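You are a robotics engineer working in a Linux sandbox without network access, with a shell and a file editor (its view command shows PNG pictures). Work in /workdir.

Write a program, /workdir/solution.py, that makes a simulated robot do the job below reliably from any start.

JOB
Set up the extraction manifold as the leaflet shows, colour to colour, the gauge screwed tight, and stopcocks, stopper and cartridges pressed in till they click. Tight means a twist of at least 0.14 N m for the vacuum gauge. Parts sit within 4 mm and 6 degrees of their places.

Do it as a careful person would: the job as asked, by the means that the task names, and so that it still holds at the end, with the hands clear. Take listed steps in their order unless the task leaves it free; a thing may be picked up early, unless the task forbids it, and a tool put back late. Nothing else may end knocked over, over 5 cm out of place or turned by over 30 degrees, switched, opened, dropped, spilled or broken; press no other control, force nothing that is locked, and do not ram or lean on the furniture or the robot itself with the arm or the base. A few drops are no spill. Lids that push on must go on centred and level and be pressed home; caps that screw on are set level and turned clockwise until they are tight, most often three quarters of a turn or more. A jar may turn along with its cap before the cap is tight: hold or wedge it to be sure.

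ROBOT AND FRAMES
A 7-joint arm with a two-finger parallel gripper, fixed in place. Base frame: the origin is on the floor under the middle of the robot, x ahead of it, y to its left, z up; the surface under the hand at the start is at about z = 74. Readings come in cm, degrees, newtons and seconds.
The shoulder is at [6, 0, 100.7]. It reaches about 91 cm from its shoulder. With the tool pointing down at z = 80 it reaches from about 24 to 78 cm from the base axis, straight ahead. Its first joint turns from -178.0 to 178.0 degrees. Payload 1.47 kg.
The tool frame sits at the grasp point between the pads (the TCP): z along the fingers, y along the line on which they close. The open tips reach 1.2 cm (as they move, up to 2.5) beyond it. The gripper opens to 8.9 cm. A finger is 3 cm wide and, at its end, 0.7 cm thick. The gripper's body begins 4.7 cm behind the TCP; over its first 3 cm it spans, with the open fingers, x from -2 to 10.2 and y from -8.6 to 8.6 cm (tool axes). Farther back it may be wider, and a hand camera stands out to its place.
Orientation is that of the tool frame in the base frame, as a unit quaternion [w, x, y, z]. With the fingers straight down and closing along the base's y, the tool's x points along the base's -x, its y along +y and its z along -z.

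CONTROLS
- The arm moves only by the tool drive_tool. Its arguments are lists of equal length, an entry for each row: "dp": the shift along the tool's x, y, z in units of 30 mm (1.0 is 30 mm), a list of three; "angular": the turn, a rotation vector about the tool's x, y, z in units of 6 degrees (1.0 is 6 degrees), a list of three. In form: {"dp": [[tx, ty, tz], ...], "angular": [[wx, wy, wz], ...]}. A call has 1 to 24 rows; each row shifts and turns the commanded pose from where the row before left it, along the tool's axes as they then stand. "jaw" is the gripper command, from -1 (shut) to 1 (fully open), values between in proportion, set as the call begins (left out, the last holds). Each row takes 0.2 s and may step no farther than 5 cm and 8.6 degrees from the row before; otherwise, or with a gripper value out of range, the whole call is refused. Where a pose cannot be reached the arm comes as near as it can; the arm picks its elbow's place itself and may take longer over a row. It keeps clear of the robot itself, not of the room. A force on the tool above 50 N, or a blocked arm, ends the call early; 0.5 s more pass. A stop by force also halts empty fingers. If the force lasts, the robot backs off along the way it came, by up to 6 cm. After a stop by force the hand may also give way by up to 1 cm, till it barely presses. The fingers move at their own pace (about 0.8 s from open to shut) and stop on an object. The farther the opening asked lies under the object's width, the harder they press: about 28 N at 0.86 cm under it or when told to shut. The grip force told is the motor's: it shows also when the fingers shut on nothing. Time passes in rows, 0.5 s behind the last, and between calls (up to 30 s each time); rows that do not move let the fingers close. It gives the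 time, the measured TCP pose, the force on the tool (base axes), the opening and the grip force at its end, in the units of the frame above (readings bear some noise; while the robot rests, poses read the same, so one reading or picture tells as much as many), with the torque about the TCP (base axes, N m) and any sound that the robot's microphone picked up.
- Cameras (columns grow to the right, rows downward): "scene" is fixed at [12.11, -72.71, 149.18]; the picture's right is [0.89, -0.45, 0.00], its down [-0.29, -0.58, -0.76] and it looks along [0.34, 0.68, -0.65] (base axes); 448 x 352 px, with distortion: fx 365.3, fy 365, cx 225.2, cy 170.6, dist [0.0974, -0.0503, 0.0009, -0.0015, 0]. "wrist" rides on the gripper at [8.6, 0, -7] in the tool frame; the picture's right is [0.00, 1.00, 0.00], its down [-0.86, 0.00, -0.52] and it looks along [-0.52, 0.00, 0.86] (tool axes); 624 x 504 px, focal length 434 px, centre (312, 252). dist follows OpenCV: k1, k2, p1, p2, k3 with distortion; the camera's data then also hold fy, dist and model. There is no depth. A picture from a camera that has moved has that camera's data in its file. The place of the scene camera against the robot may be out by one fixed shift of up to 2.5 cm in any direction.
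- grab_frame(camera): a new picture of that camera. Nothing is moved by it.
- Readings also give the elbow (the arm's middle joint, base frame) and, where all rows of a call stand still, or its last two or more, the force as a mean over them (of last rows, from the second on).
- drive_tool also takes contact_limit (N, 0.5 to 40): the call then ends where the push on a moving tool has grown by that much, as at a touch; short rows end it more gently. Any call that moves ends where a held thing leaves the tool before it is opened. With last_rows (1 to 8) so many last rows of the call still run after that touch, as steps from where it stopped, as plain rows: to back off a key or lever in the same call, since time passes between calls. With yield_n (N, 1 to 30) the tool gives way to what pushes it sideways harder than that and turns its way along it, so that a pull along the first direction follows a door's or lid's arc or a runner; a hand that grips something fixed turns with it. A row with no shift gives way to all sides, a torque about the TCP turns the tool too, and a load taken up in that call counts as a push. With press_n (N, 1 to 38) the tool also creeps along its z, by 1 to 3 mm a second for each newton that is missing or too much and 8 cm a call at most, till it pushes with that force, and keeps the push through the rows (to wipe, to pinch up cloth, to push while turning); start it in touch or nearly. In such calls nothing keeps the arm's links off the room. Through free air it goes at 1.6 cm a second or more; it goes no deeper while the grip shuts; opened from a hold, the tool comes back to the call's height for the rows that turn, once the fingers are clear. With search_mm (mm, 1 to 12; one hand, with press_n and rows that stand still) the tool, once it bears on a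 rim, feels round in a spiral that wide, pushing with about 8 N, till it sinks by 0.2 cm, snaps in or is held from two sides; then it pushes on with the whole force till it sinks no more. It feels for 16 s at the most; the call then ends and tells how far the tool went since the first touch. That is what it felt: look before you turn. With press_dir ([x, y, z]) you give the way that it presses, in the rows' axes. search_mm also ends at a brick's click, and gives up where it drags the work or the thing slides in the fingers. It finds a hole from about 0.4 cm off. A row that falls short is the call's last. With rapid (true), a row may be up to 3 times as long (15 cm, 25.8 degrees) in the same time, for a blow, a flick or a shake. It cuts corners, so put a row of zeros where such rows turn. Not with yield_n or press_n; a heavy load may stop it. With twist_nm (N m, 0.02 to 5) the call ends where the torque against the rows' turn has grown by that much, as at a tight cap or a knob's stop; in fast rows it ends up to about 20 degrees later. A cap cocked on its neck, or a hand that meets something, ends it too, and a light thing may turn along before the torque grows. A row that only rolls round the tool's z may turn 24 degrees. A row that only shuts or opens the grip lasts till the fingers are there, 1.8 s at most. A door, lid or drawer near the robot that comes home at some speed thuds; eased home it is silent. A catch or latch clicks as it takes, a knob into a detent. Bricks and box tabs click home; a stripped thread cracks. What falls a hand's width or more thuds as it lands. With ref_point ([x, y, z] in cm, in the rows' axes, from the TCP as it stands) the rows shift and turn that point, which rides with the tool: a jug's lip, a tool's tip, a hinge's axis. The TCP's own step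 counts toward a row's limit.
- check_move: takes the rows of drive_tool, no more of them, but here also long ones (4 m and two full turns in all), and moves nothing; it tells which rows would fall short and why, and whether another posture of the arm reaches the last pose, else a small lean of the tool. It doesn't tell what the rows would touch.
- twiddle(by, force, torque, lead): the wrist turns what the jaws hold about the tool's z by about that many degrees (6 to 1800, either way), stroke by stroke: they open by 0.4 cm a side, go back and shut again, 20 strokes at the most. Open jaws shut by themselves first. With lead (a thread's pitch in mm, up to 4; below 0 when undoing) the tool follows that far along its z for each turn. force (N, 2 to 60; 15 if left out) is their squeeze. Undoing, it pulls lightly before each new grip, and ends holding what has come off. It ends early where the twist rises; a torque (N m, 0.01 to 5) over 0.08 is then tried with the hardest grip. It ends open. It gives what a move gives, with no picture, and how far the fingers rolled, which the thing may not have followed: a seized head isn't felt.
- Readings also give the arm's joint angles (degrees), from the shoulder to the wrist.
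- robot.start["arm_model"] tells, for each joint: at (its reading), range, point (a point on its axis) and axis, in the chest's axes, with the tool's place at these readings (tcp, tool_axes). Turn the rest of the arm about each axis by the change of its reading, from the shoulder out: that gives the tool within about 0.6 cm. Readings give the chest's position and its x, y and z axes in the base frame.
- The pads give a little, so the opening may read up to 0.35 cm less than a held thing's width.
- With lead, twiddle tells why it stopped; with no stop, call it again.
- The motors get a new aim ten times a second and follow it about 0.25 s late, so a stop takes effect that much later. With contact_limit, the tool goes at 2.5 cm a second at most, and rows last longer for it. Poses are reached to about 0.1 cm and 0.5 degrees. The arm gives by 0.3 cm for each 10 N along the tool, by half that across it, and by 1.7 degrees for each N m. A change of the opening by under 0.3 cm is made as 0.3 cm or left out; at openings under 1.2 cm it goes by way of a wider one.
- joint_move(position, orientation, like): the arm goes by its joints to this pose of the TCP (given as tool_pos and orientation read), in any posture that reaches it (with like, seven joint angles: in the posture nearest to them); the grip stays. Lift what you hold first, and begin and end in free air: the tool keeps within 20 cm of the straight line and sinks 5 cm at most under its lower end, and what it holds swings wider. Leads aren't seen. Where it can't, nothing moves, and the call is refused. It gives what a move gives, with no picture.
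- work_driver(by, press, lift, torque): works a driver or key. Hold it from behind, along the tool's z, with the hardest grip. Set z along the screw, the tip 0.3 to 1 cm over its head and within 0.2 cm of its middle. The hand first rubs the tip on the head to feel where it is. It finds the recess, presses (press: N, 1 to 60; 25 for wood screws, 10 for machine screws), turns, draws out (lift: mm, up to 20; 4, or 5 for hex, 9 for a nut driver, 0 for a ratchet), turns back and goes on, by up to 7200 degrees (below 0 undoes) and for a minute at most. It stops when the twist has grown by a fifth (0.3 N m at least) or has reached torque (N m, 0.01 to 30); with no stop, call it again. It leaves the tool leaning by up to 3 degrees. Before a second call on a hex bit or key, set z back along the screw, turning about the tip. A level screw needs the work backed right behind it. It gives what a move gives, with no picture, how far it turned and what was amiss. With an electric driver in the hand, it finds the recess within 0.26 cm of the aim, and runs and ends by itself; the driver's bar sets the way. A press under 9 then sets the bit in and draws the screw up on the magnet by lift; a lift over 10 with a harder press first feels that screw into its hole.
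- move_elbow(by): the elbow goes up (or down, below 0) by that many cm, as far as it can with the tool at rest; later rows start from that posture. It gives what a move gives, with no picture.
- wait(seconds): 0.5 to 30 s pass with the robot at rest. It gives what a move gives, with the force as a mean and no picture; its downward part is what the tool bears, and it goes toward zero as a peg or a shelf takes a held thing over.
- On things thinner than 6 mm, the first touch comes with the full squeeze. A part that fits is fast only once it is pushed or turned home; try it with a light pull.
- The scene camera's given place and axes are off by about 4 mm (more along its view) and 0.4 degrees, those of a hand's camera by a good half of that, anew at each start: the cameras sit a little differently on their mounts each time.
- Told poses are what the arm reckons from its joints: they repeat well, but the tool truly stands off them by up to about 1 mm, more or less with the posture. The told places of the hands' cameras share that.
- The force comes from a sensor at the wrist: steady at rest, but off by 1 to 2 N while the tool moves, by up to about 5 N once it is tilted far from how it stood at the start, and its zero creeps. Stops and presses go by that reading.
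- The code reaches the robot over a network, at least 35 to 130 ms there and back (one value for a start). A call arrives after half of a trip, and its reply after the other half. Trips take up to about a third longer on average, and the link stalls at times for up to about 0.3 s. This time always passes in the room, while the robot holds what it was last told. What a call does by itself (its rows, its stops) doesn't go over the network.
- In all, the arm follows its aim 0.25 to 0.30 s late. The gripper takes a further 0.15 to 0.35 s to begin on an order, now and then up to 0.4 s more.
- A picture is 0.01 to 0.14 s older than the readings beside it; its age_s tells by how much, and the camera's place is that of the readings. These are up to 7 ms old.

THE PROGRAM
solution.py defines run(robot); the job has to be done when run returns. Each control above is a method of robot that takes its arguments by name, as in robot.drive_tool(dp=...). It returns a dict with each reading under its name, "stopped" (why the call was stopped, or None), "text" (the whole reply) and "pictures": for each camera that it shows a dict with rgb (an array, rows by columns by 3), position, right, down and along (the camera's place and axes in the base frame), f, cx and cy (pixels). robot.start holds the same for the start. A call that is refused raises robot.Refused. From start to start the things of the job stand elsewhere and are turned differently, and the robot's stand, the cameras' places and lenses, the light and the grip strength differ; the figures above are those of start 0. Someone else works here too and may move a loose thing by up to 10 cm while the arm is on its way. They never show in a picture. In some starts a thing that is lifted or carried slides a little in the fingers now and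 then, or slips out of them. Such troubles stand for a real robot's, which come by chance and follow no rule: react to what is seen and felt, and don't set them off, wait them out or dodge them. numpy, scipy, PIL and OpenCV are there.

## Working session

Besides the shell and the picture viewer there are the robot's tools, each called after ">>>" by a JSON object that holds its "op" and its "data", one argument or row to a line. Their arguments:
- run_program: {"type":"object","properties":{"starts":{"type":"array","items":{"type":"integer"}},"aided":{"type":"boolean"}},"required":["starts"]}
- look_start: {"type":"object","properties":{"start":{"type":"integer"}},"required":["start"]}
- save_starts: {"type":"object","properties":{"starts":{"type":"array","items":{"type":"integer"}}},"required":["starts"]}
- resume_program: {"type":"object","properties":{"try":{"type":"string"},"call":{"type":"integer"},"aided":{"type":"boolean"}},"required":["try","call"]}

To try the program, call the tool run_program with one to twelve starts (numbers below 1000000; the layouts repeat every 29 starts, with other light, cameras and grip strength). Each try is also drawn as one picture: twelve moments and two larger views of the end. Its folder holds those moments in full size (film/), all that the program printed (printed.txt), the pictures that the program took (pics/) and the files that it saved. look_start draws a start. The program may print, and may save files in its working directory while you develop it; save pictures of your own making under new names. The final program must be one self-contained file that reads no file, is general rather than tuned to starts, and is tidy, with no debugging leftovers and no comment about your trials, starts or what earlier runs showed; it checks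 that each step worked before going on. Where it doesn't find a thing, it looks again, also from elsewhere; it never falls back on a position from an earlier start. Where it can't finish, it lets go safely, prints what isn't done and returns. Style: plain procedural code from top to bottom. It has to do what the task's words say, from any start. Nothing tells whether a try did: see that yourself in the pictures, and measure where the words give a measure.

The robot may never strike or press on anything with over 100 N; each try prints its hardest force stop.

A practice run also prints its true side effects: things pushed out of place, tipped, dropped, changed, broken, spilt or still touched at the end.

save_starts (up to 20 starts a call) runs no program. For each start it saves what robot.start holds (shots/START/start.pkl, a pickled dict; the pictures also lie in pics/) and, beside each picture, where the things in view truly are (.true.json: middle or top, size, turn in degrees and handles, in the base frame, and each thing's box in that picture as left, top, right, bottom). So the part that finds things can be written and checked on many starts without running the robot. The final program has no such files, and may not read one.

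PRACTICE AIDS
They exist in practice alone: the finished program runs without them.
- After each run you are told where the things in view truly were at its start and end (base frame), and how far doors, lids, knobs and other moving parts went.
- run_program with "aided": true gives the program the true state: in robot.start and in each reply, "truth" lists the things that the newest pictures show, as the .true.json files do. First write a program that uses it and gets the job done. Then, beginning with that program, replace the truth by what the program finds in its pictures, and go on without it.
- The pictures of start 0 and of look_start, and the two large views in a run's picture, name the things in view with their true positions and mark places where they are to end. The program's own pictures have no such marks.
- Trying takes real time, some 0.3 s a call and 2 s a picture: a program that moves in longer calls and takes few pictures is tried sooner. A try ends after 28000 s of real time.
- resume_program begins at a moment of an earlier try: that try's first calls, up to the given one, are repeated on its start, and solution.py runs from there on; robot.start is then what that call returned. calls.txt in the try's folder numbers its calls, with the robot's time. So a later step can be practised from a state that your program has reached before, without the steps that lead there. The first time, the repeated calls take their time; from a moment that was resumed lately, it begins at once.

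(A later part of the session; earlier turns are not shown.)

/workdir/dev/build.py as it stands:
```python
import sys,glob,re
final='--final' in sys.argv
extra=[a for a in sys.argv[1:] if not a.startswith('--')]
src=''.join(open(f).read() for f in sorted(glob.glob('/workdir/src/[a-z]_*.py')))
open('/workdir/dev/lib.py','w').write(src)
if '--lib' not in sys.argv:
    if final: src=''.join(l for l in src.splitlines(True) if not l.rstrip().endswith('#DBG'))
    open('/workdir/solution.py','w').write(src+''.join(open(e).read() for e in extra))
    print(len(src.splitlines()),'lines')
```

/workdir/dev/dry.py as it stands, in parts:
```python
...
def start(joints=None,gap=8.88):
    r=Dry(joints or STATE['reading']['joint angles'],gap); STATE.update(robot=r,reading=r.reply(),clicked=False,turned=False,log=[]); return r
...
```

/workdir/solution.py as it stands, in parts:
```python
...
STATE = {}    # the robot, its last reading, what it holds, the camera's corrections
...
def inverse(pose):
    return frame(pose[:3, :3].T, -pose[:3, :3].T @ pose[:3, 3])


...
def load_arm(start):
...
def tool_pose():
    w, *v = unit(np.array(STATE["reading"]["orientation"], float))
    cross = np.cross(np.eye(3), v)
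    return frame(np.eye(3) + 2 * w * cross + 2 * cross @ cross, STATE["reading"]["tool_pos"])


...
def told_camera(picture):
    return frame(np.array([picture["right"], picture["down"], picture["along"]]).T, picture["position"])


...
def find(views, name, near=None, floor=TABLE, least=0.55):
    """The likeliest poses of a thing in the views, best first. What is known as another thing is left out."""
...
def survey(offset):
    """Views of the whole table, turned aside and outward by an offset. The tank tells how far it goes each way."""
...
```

```bash
cd /workdir && ls && cat /tmp/survey_only.py 2>/dev/null; cat src/e_looking.py
```

```text
dev
pics
runs
shots
solution.py
src
src_024
src_027
src_030
src_033
src_037
src_039
start0
v


def run(robot):
    STATE.update(robot=robot, reading=robot.start, held=None, clicked=False, turned=False, correction=np.eye(4), calibrated=False)
    STATE["mount"] = inverse(tool_pose()) @ told_camera(robot.start["pictures"]["wrist"])
    load_arm(robot.start)
    take_stock()
    read_tubes()
    print("lid", THINGS["lid"][:3, 3].round(1), round(heading(THINGS["lid"][:3, 0])), "leaflet" in THINGS)


# ---------------------------------------------------------------- looking

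SURVEYED = ["lid", "rack", "tank", "leaflet", "cartridge stand", "tube stand", "stopcock stand",
            *[f"{colour} {kind}" for kind in ("cartridge", "stopcock") for colour in HUES],
            "gauge", "gauge stand", "stopper"]


def look():
    order("wait", seconds=0.5)
    picture = STATE["robot"].grab_frame(camera="wrist")["pictures"]["wrist"]
    STATE["calls"] += 1  #DBG
    pickle.dump(dict(picture={k: v for k, v in picture.items() if k != "rgb"}, things=THINGS, on=ON, done=DONE, reading={k: v for k, v in STATE["reading"].items() if k not in ("pictures", "truth", "text")}, state={k: v for k, v in STATE.items() if k not in ("robot", "reading", "log", "found")}), open(f"v{STATE['calls']:04d}.pkl", "wb"))  #DBG
    return make_view(picture)


def viewpoint(point, distance, orientation, above):
    """The tool pose that shows a point this many degrees above the middle of the picture."""
    camera = orientation @ STATE["mount"]
    sight = camera[:3, :3] @ [0, -np.sin(np.radians(above)), np.cos(np.radians(above))]
    return shift(point - distance * sight - camera[:3, 3]) @ orientation


def look_at(name, point, distance, tilts=(0, 15, -15, 30), turns=(0, 45, -45, 90, -90), easy=False):
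    """A view of a point of this thing from above, as near to the first choices as there is room for.

    For an easy one, poses come first in which the arm has much room and is not folded up.
    """
    boxes, blinds = surroundings(), surroundings(name, *riders_of(name), *bases_of(name))
    if STATE["held"] in ("rack", "lid"):
        poses = [viewpoint(point, distance + more, turn(Z, spin) @ frame(tool_pose()[:3, :3]), 24)
                 for more in (0, 5, 10, 15) for spin in (0, 30, -30, 60, -60, 90, -90, 135, -135, 180)]
    else:
        distance, above = (distance + 6, 14) if STATE["held"] else (distance, 6)
        choices = [*itertools.product((0, 4, 8, 14), tilts, turns),
                   *itertools.product((0, 8, 14), (0, -15, 15, -30), (0, 45, -45, 90, -90, 135, -135))]
        poses = [viewpoint(point, distance + more, hand(bearing(point)[0] + spin, 25 + tilt), above)
                 for more, tilt, spin in choices]
    for margin, room, fold in [(1.0, OPEN + 1, 155)] * easy + [(1.0, 1.5, 180), (-9.0, 1.5, 180)]:
        for pose in poses:
            sight = np.linspace(point + 2 * Z, (pose @ STATE["mount"])[:3, 3], 30)
            if (distances(blinds, sight).min() > margin and room_at(boxes, pose) > room
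                    and (STATE["held"] or clearance(boxes, pose, WIDE) > room) and posture(pose)[3] < np.radians(fold)):
                travel(pose)
                if not STATE["held"]:
                    set_jaws(WIDE)
                return look()
    raise LookupError(f"there is no place from which to see the {name}")


def overview(angle, outer, farther=0):
    """A view from high up over the table's outer or inner half at this bearing, the outer one tilted farther out."""
    orientation = hand(angle, 45 + farther if outer else 20)
    eye = ARM["points"][0] * (1, 1, 0) + way(angle) * (55 if outer else 50) + Z * (TABLE + 41)
    travel(shift(eye - apply(orientation, STATE["mount"][:3, 3])) @ orientation)
    if not STATE["held"]:
        set_jaws(WIDE)
    return look()


def survey(offset):
    """Views of the whole table, turned aside and outward by an offset. The tank tells how far it goes each way."""
    views = [overview(angle + offset, outer, abs(offset)) for outer, angle in
             ((0, 46), (0, 23), (0, 0), (1, 0), (1, 23), (1, 46))]
    tanks = [THINGS["tank"]] if "tank" in THINGS else find(views, "tank")
    facing = heading(tanks[0][:3, 1]) if tanks else 23.0
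    left = [angle + offset for angle in (69, 92) if angle + offset < min(facing + 72, 97)]
    right = [angle + offset for angle in (-23, -46, -69) if angle + offset > facing - 66]
    stations = ([(1, angle) for angle in left] + [(0, angle) for angle in left[::-1] + right]
                + [(1, angle) for angle in right[::-1] if angle > facing - 52])
    return views + [overview(angle, outer, abs(offset)) for outer, angle in stations]


def sightings(views, name, anywhere=False, least=0.55):
    """Where the views may show a thing. One that is part of a stack is found by the stack's plainest member."""
    if name == "leaflet":
        return find_leaflet(views) if "tank" in THINGS else []
    if name not in THINGS:
        return find(views, name)
    root = root_of(name)
    mark = "gauge" if root == "tank" and "gauge" in DONE else root
    old, poses = THINGS[mark], []
    heights = [TABLE if mark == root else old[2, 3] - PARTS["gauge"][2]]
    if mark == root and kind_of(mark) in PARTS and (anywhere or old[2, 3] > TABLE + 2):
        heights = floors()
    for floor in heights:
        for pose in find(views, mark, None if anywhere else middle(mark), floor, least):
            if mark in ("gauge", "gauge stand") and not lying(pose):
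                pose = level(pose[:3, 3], heading(old[:3, 0]))
            elif mark in HOLES and pose[:3, 0] @ old[:3, 0] < 0:
                pose = pose @ turn(Z, 180)
            if mark == root or not lying(pose):
                poses.append(pose @ inverse(old) @ THINGS[name])
    return poses


def on_end(views, name, near, reach):
    """Where the views may show a dropped part that has stayed upright in a free place, the nearest first."""
    (layer, _, largest, *_), _, own = templates(name)[0]
    down, boxes, found, dark = -own[0, 3], surroundings(name), [], name == "stopper"    # holes and shade look like it
    for view, floor in itertools.product(views, [TABLE] if dark else floors()):
        for point in blobs(view, layer, 0.6, largest, floor + PARTS[kind_of(name)][2] - down):
            ground = np.nan_to_num(read(view, "plain", (point + circle(0, 0, 2.2, 16))[None]))
            if (floor == max(floors(point)) and np.linalg.norm((point - near)[:2]) < reach
                    and distances(boxes, np.array([[*point[:2], floor + 1]]))[0] > 0.8 and ground.mean() >= 0.8 * dark
                    and in_sight(boxes, camera_of(view)[:3, 3], [point]).all()
                    and all(np.linalg.norm(point - other) > 1.5 for other in found)):
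                found.append(point)
    return [level(point + Z * down, 0) for point in sorted(found, key=lambda point: np.linalg.norm(point - near))[:3]]


def notice(views, known):
    """Measure what is close to a lying part. Someone may have moved others: note those now plainly elsewhere."""
    around, loose = apply(THINGS[known], load_points(known)), lying(THINGS[known])
    for name in SURVEYED:
        if name in THINGS and name not in (known, "leaflet", "tank", STATE["held"], *ON):
            moved = [pose for pose in sightings(views, name, least=0.8)[:1] if apart(pose, THINGS[name]) > 1.5]
            close = loose and distances(stack([(THINGS[name], BOXES[kind_of(name)][0])]), around).min() < 2.5
            if (moved or close) and not measure(views, name, least=0.6) and moved and measure(views, name, moved, 0.65):
                print(f"The {name} has been moved.")


def rides(name):
    """Whether a thing is found by what it stands on. The closed lid is not, since it hides the tank."""
    return name in ON and not (name == "lid" and name in DONE)


def inspect(name):
    """Take a close look at a thing and measure it; tells whether it was there."""
    kind = kind_of(name)
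    if kind in ("tank", "brass"):
        point, distance = ((3, 0, 11), 29) if kind == "tank" else (GAUGE_PORT, 20)
        views = [look_at(name, apply(THINGS[name], point), distance)]
    elif kind in PARTS and kind != "gauge" and name in ON:
        views = [look_at(name, THINGS[name][:3, 3] - 2 * Z, 20, (30, -25, 15, 40))]
    else:
        views = [look_at(name, middle(name), 22 if kind in PARTS else 28, easy=True)]
    guesses = [] if rides(name) else sightings(views, name)
    found = measure(views, name, guesses + [THINGS[name]])
    if not found and is_stray(name):
        found = measure(views, name, on_end(views, name, middle(name), 6), 0.38)
    notice(views, name)
    return found


def search(name, views):
    """Take a close look at each place where the views may show a thing; tells whether it was in one of them."""
    root = root_of(name)
    last = THINGS[root]
    upright = on_end(views, name, last[:3, 3], 30) if is_stray(name) else []
    for pose in sightings(views, name, anywhere=True) + upright:
        move_to(root, pose @ inverse(THINGS[name]) @ THINGS[root])
        with contextlib.suppress(LookupError):
            if inspect(name):
                return True
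    move_to(root, last)
    return False


def round_tank(name):
    """Views of the table at the tank's foot, which the closed lid hides from above."""
    places, views = [(-6, -6.4), (6, -6.4), (14, -2.5), (14, 2.5), (6, 6.4), (-6, 6.4), (-13.5, 0)], []
    for x, y in places * ("lid" in DONE):
        with contextlib.suppress(LookupError):
            views.append(look_at(name, apply(THINGS["tank"], (x, y, 0.5)), 28))
    return views


def locate(name):
    """Make a thing's pose exact. Where it has gone, look farther and farther afield."""
    if name == "tank" and "lid" in DONE:
        name = "lid"
    if inspect(name):
        return
    if rides(name):
        locate(ON[name])
        if inspect(name) or name in ("brass", *DONE):
            return
        mark_fallen(name, False)
    note(f"searching {name}")  #DBG
    if not (search(name, [look_at(name, middle(name), 34, easy=True)])
            or kind_of(name) in CLICKING and (search_stand(name) or search(name, round_tank(name)))
            or search(name, survey(11)) or search(name, survey(-5))):
        raise RuntimeError(f"the {name} is not to be found")


def calibrate():
    """Work out how the camera truly sits on the hand, from several views of one row of holes."""
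    name = "stopcock stand"
    for _ in range(3):
        STATE["correction"] = np.eye(4)
        locate(name)
        views = [look_at(name, middle(name), 22, (tilt, tilt / 2, 0), (spin, 0.7 * spin, 0.4 * spin))
                 for spin, tilt in ((0, -25), (70, -15), (110, 15), (0, 25), (-70, -15), (-110, 15))]
        pose, share = fit(views, name, level(THINGS[name][:3, 3] * (1, 1, 0) + Z * TABLE, heading(THINGS[name][:3, 0])),
                          np.eye(3), (1, 1, 0.1, 0.3, 0.3, 3), (16, 12, 8, 5, 3, 2, 2), calibrate=True)
        note(f"calibrate {share:.2f} {pose[:3, 3].round(2)} {STATE['correction'][:3, 3].round(2)}")  #DBG
        if share > 0.75:
            STATE["calibrated"] = True
            return move_to(name, pose)
    raise RuntimeError("the camera could not be calibrated")


def look_across(stand, height, tilts):
    """A slanting view that shows the things in a stand side by side."""
    locate(stand)
    point = THINGS[stand][:3, 3] + height * Z
    across = wrap(2 * (heading(THINGS[stand][:3, 1]) - bearing(point)[0])) / 2
    return look_at(stand, point, 26, tilts, (across, across / 2, 0))


def colour_at(view, colour, point, radius):
    """How much of this colour the view shows on the near side of an upright part, round this point of its axis."""
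    near = heading(camera_of(view)[:3, 3] - point)
    points = [point + radius * way(near + aside) + Z * up for aside in (-25, 0, 25) for up in (-0.3, 0.3)]
    return np.nan_to_num(read(view, colour, np.array([points]))).mean()


def search_stand(name):
    """Look for a part in the holes of its stand; tells whether it is there."""
    for stand in [base for base in sockets_for(name) if base in HOLES]:
        view = look_across(stand, 4, (30, 40, -25, 20))
        measure([view], stand)
        guesses = [THINGS[stand] @ seat for seat in seats(name, stand) if heading(seat[:3, 0]) == 0]
        guesses = [pose for pose in guesses if name == "stopper"
                   or colour_at(view, colour_of(name), pose[:3, 3] - 1.5 * Z, PARTS[kind_of(name)][0]) > 0.4]
        ON[name] = stand
        if not guesses or not measure([view], name, guesses, 0.6):
            del ON[name]
    return name in ON


def map_table():
    """Note where the table ends and the places on it that may be used, going by the things that were found."""
    THINGS.pop("table's end", None)
    points = np.vstack([apply(THINGS[name], corners(BOXES[kind_of(name)][0])) for name in THINGS])
    THINGS["table's end"] = THINGS["tank"] @ shift(X * (apply(inverse(THINGS["tank"]), points)[:, 0].max() + 12))
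    hull = cv2.convexHull(np.float32(points[:, :2]))
    grid = spots(np.arange(-30, 80, 3.0), np.arange(-70, 80, 3.0), TABLE)
    STATE["spots"] = np.array([spot for spot in grid if 34 < bearing(spot)[1] < 66
                               and cv2.pointPolygonTest(hull, spot[:2].tolist(), True) > 4])


def take_stock():
    """Find everything on the table and in the stands."""
    for offset in (0, 11, -5):
        views = survey(offset)
        for name in [name for name in SURVEYED if name not in THINGS]:
            for pose in sightings(views, name)[:1]:
                THINGS[name] = pose
                if name == "tank":
                    THINGS["brass"], ON["brass"] = pose, "tank"
        if "tank" in THINGS and "stopcock stand" in THINGS:
            map_table()
            if not STATE["calibrated"]:
                calibrate()
            for name in [name for name in SURVEYED if name not in THINGS and kind_of(name) in CLICKING]:
                search_stand(name)
        missing = [name for name in SURVEYED if name not in (*THINGS, "leaflet", "gauge stand", "cartridge stand")]
        if not missing:
            break
    else:
        raise RuntimeError("not found: " + ", ".join(missing))
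    if "gauge stand" in THINGS or not lying(THINGS["gauge"]):    # where it is not seen, the gauge may stand in it
        place = THINGS.get("gauge stand", THINGS["gauge"])
        THINGS["gauge stand"] = level((*place[:2, 3], TABLE), heading(THINGS["stopcock stand"][:3, 0]))


def read_tubes():
    """Tell from the coloured bands which tube stands in which hole."""
    stand, places = "tube stand", HOLES["tube stand"][0]
    for tilts in ((30, 40, 20), (-25, -15), (20, 10)):
        view = look_across(stand, 8, tilts)
        shown = {colour: [colour_at(view, colour, apply(THINGS[stand], (x, 0, 8.4)), 0.8) for x in places]
                 for colour in HUES}
        colours = max(itertools.permutations(HUES), key=lambda row: sum(shown[row[i]][i] for i in range(5)))
        note(f"tubes {colours} {[round(float(shown[c][i]), 2) for i, c in enumerate(colours)]}")  #DBG
        if all(shown[colour][i] > 0.5 for i, colour in enumerate(colours)):
            for colour, x in zip(colours, places):
                THINGS[f"{colour} tube"], ON[f"{colour} tube"] = THINGS[stand] @ shift((x, 0, 10.5)), stand
            return
    raise RuntimeError("the tubes' colours could not be read")
```

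```bash
cd /workdir && cat src/h_steps.py
```

```text
# ---------------------------------------------------------------- the job

STEPS = [["gauge"], ["rack"], [f"{colour} tube" for colour in HUES], ["lid"],
         ["stopper", *[f"{colour} stopcock" for colour in HUES]], [f"{colour} cartridge" for colour in HUES]]
TROUBLES = (RuntimeError, LookupError, ValueError)    # a step failed, a place cannot be seen, a move was refused


def advance(name):
    """Take a part one move nearer its place: home, to a stand on the way, or to a handier place on the table."""
    misses = sum(apart(old, THINGS[name]) < 6 for old in STATE["failed"])
    if (misses > 1 or not lying(THINGS[name])) and nudge(name):    # one that stands may be upside down: tip it over
        return False
    if is_home(name) and kind_of(name) in ("stopper", "cartridge"):
        push_home(name)
    elif not is_home(name) or kind_of(name) in ("gauge", "stopcock"):
        move = plan(name)
        if move and is_shaky(move[0]) and nudge(name):
            return False
        if move:
            carry(name, *move)
        elif name == "lid" and bearing(THINGS[name][:3, 3])[1] > 70:
            pull_lid_near()
        else:
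            make_room(name)
        return move is not None and move[1] != home_of(name)
    return False


def install(name):
    """Move a part till it is home, or till that has failed too often. After any trouble, look at it afresh."""
    kind, troubles, seen = kind_of(name), 0, False
    STATE.update(tried=[], failed=[])
    for _ in range(24):
        try:
            if STATE["held"]:
                put_back(STATE["held"])
            if not seen and (troubles or home_of(name) in ("tank", "brass")):
                locate("tank")
            if not seen and troubles in (4, 7) and name not in ON:    # something else may have been taken for it
                seen = search(name, survey(0))
            if not seen:
                locate(name)
            seen = advance(name)
            if kind in ("rack", "tube", "lid") and is_home(name):
                DONE.add(name)
        except TROUBLES as trouble:
            print(f"At the {name}: {trouble}.")
            note(f"TROUBLE {name}: {trouble}")  #DBG
            troubles, seen = troubles + 1 + 4 * ("to be found" in str(trouble)), False
        if name in DONE or troubles > 9:
            return


def stand_clear():
    """Set down what is still held and take the hand away from the work."""
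    try:
        if STATE["held"]:
            put_back(STATE["held"])
        overview(bearing(THINGS["tank"][:3, 3])[0] if "tank" in THINGS else 0, False)
    except TROUBLES as trouble:
        print(f"While standing clear: {trouble}.")


def run(robot):
    STATE.update(robot=robot, reading=robot.start, held=None, clicked=False, turned=False,
                 correction=np.eye(4), calibrated=False)
    STATE["mount"] = inverse(tool_pose()) @ told_camera(robot.start["pictures"]["wrist"])
    load_arm(robot.start)
    try:
        take_stock()
        note("survey done")  #DBG
        read_tubes()
        for step in STEPS:
            for name in step + step:    # a part that fails gets a second turn when the others are out of its way
                if name not in DONE:
                    note(f"=== {name}")  #DBG
                    install(name)
            if not DONE.issuperset(step):
                break
    except TROUBLES as trouble:
        print(f"Stopped: {trouble}.")
    stand_clear()
    undone = [name for step in STEPS for name in step if name not in DONE]
    print("Not done: " + ", ".join(undone) if undone else "The manifold is set up.")
```

```bash
cd /workdir && cat > /tmp/survey_far.py <<'EOF'


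def run(robot):
    STATE.update(robot=robot, reading=robot.start, held=None, clicked=False, turned=False, correction=np.eye(4), calibrated=False)
    STATE["mount"] = inverse(tool_pose()) @ told_camera(robot.start["pictures"]["wrist"])
    load_arm(robot.start)
    for offset in (11, -5):
        views = survey(offset)
        for name in ("lid", "rack", "tank", "cartridge stand", "tube stand", "stopcock stand", "gauge", "stopper"):
            poses = find(views, name)
            print(offset, name, [p[:3, 3].round(1).tolist() for p in poses[:1]])
EOF
python dev/build.py /tmp/survey_far.py && tail -15 solution.py
```

```text
2128 lines
        print(f"Stopped: {trouble}.")
    stand_clear()
    undone = [name for step in STEPS for name in step if name not in DONE]
    print("Not done: " + ", ".join(undone) if undone else "The manifold is set up.")


def run(robot):
    STATE.update(robot=robot, reading=robot.start, held=None, clicked=False, turned=False, correction=np.eye(4), calibrated=False)
    STATE["mount"] = inverse(tool_pose()) @ told_camera(robot.start["pictures"]["wrist"])
    load_arm(robot.start)
    for offset in (11, -5):
        views = survey(offset)
        for name in ("lid", "rack", "tank", "cartridge stand", "tube stand", "stopcock stand", "gauge", "stopper"):
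            poses = find(views, name)
            print(offset, name, [p[:3, 3].round(1).tolist() for p in poses[:1]])
```

>>> {"op": "run_program", "data": {
  "starts": [150]
}}

```text
start 150: the program ran to its end; ended at 83 s after 72 calls; force stops 0; side effects: none; picture: runs/041_start150/film.png
truly, at the start (base frame, cm): collection rack middle [54.6, 55.8, 79.6], turned -89.0 degrees; manifold lid middle [75.0, 52.3, 77.3], turned 169.0 degrees; red collection tube middle [35.2, 35.8, 79.5], turned -80.0 degrees; yellow collection tube middle [33.4, 45.8, 79.5], turned -80.0 degrees; green collection tube middle [35.8, 32.4, 79.5], turned -80.0 degrees; blue collection tube middle [34.0, 42.5, 79.5], turned -80.0 degrees; purple collection tube middle [34.6, 39.1, 79.5], turned -80.0 degrees; red stopcock middle [40.1, 6.3, 74.7], turned -44.0 degrees; red extraction cartridge middle [65.6, -7.7, 74.9], turned 6.0 degrees; yellow stopcock middle [33.3, -21.4, 74.5], turned -33.0 degrees; yellow extraction cartridge middle [44.8, -27.3, 75.4], turned -63.0 degrees; green stopcock middle [67.8, 19.5, 74.5], turned -41.0 degrees; green extraction cartridge middle [65.3, -16.6, 74.9], turned -108.0 degrees; blue stopcock middle [42.2, -0.4, 74.5], turned -109.0 degrees; blue extraction cartridge middle [60.7, 3.4, 74.9], turned 10.0 degrees; purple stopcock middle [38.5, -20.0, 74.5], turned -50.0 degrees
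truly, at the end (base frame, cm): collection rack middle [54.6, 55.8, 79.6], turned -89.0 degrees; manifold lid middle [75.0, 52.3, 77.3], turned 169.0 degrees; red collection tube middle [35.2, 35.8, 79.5], turned -80.0 degrees; yellow collection tube middle [33.4, 45.8, 79.5], turned -80.0 degrees; green collection tube middle [35.8, 32.4, 79.5], turned -80.0 degrees; blue collection tube middle [34.0, 42.5, 79.5], turned -80.0 degrees; purple collection tube middle [34.6, 39.1, 79.5], turned -80.0 degrees; red stopcock middle [40.1, 6.3, 74.7], turned -44.0 degrees; red extraction cartridge middle [65.6, -7.7, 74.9], turned 6.0 degrees; yellow stopcock middle [33.3, -21.4, 74.5], turned -33.0 degrees; yellow extraction cartridge middle [44.8, -27.3, 75.4], turned -63.0 degrees; green stopcock middle [67.8, 19.5, 74.5], turned -41.0 degrees; green extraction cartridge middle [65.3, -16.6, 74.9], turned -108.0 degrees; blue stopcock middle [42.2, -0.4, 74.5], turned -109.0 degrees; blue extraction cartridge middle [60.7, 3.4, 74.9], turned 10.0 degrees; purple stopcock middle [38.5, -20.0, 74.5], turned -50.0 degrees
11 lid [[75.1, 52.8, 74.0]]
11 rack [[54.6, 56.0, 74.0]]
11 tank [[53.3, 22.6, 74.0]]
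11 cartridge stand [[57.6, -13.7, 74.0]]
11 tube stand [[34.8, 39.2, 74.0]]
11 stopcock stand [[46.1, -13.6, 74.0]]
11 gauge [[33.6, 21.8, 78.8]]
11 stopper [[62.6, -1.5, 74.6]]
-5 lid [[75.1, 52.8, 74.0]]
-5 rack [[54.6, 56.1, 74.0]]
-5 tank [[53.4, 22.5, 74.0]]
-5 cartridge stand [[57.5, -13.8, 74.0]]
-5 tube stand [[57.9, -13.3, 74.0]]
-5 stopcock stand [[46.1, -13.6, 74.0]]
-5 gauge [[33.5, 21.8, 78.8]]
-5 stopper [[62.6, -1.7, 74.6]]
```

```bash
cd /workdir && python dev/build.py --final && python -m py_compile solution.py && awk 'length>120' solution.py | wc -l && grep -n -i -E "DBG|note\(|pickle|open\(|truth|aided|start [0-9]|trial" solution.py; wc -l solution.py; rm -rf src_042; cp -r src src_042; cp solution.py src_042/solution_final.txt; python -m pyflakes solution.py 2>&1 | head; sed -n 1,60p solution.py
```

```text
2094 lines
0
2094 solution.py
python3.13: No module named pyflakes
"""Set up the extraction manifold: gauge, rack, tubes, lid, stopper, stopcocks, cartridges.

Lengths are in cm, angles in degrees, poses are 4x4 matrices in the base frame.
"""
import contextlib
import itertools

import cv2
import numpy as np
from scipy.ndimage import gaussian_filter1d

TABLE = 74.0
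MAST = np.array([-12.0, 16.0])    # the post on the robot's own stand
X, Y, Z = np.eye(3)

STATE = {}    # the robot, its last reading, what it holds, the camera's corrections
ARM = {}      # the arm's model, its ease (at 0 it may fold up tightly) and the berth that the fingers keep
THINGS = {}   # name -> pose, as last seen
ON = {}       # name -> the thing that it stands in or on, unless that is the table
DONE = set()  # names of the parts that are in their final places


# ---------------------------------------------------------------- geometry

def unit(v):
    return v / np.maximum(np.linalg.norm(v, axis=-1, keepdims=True), 1e-9)


def way(angle):
    """Level unit vector that points along this heading."""
    return np.array([np.cos(np.radians(angle)), np.sin(np.radians(angle)), 0.0])


def heading(v):
    return np.degrees(np.arctan2(v[1], v[0]))


def wrap(angle):
    return (angle + 180.0) % 360.0 - 180.0


def frame(rotation=np.eye(3), origin=(0, 0, 0)):
    pose = np.eye(4)
    pose[:3, :3], pose[:3, 3] = rotation, origin
    return pose


def turn(axis, angle):
    return frame(cv2.Rodrigues(np.radians(angle) * np.asarray(axis, float))[0])


def shift(v):
    return frame(origin=v)


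def inverse(pose):
    return frame(pose[:3, :3].T, -pose[:3, :3].T @ pose[:3, 3])


def apply(pose, points):
```

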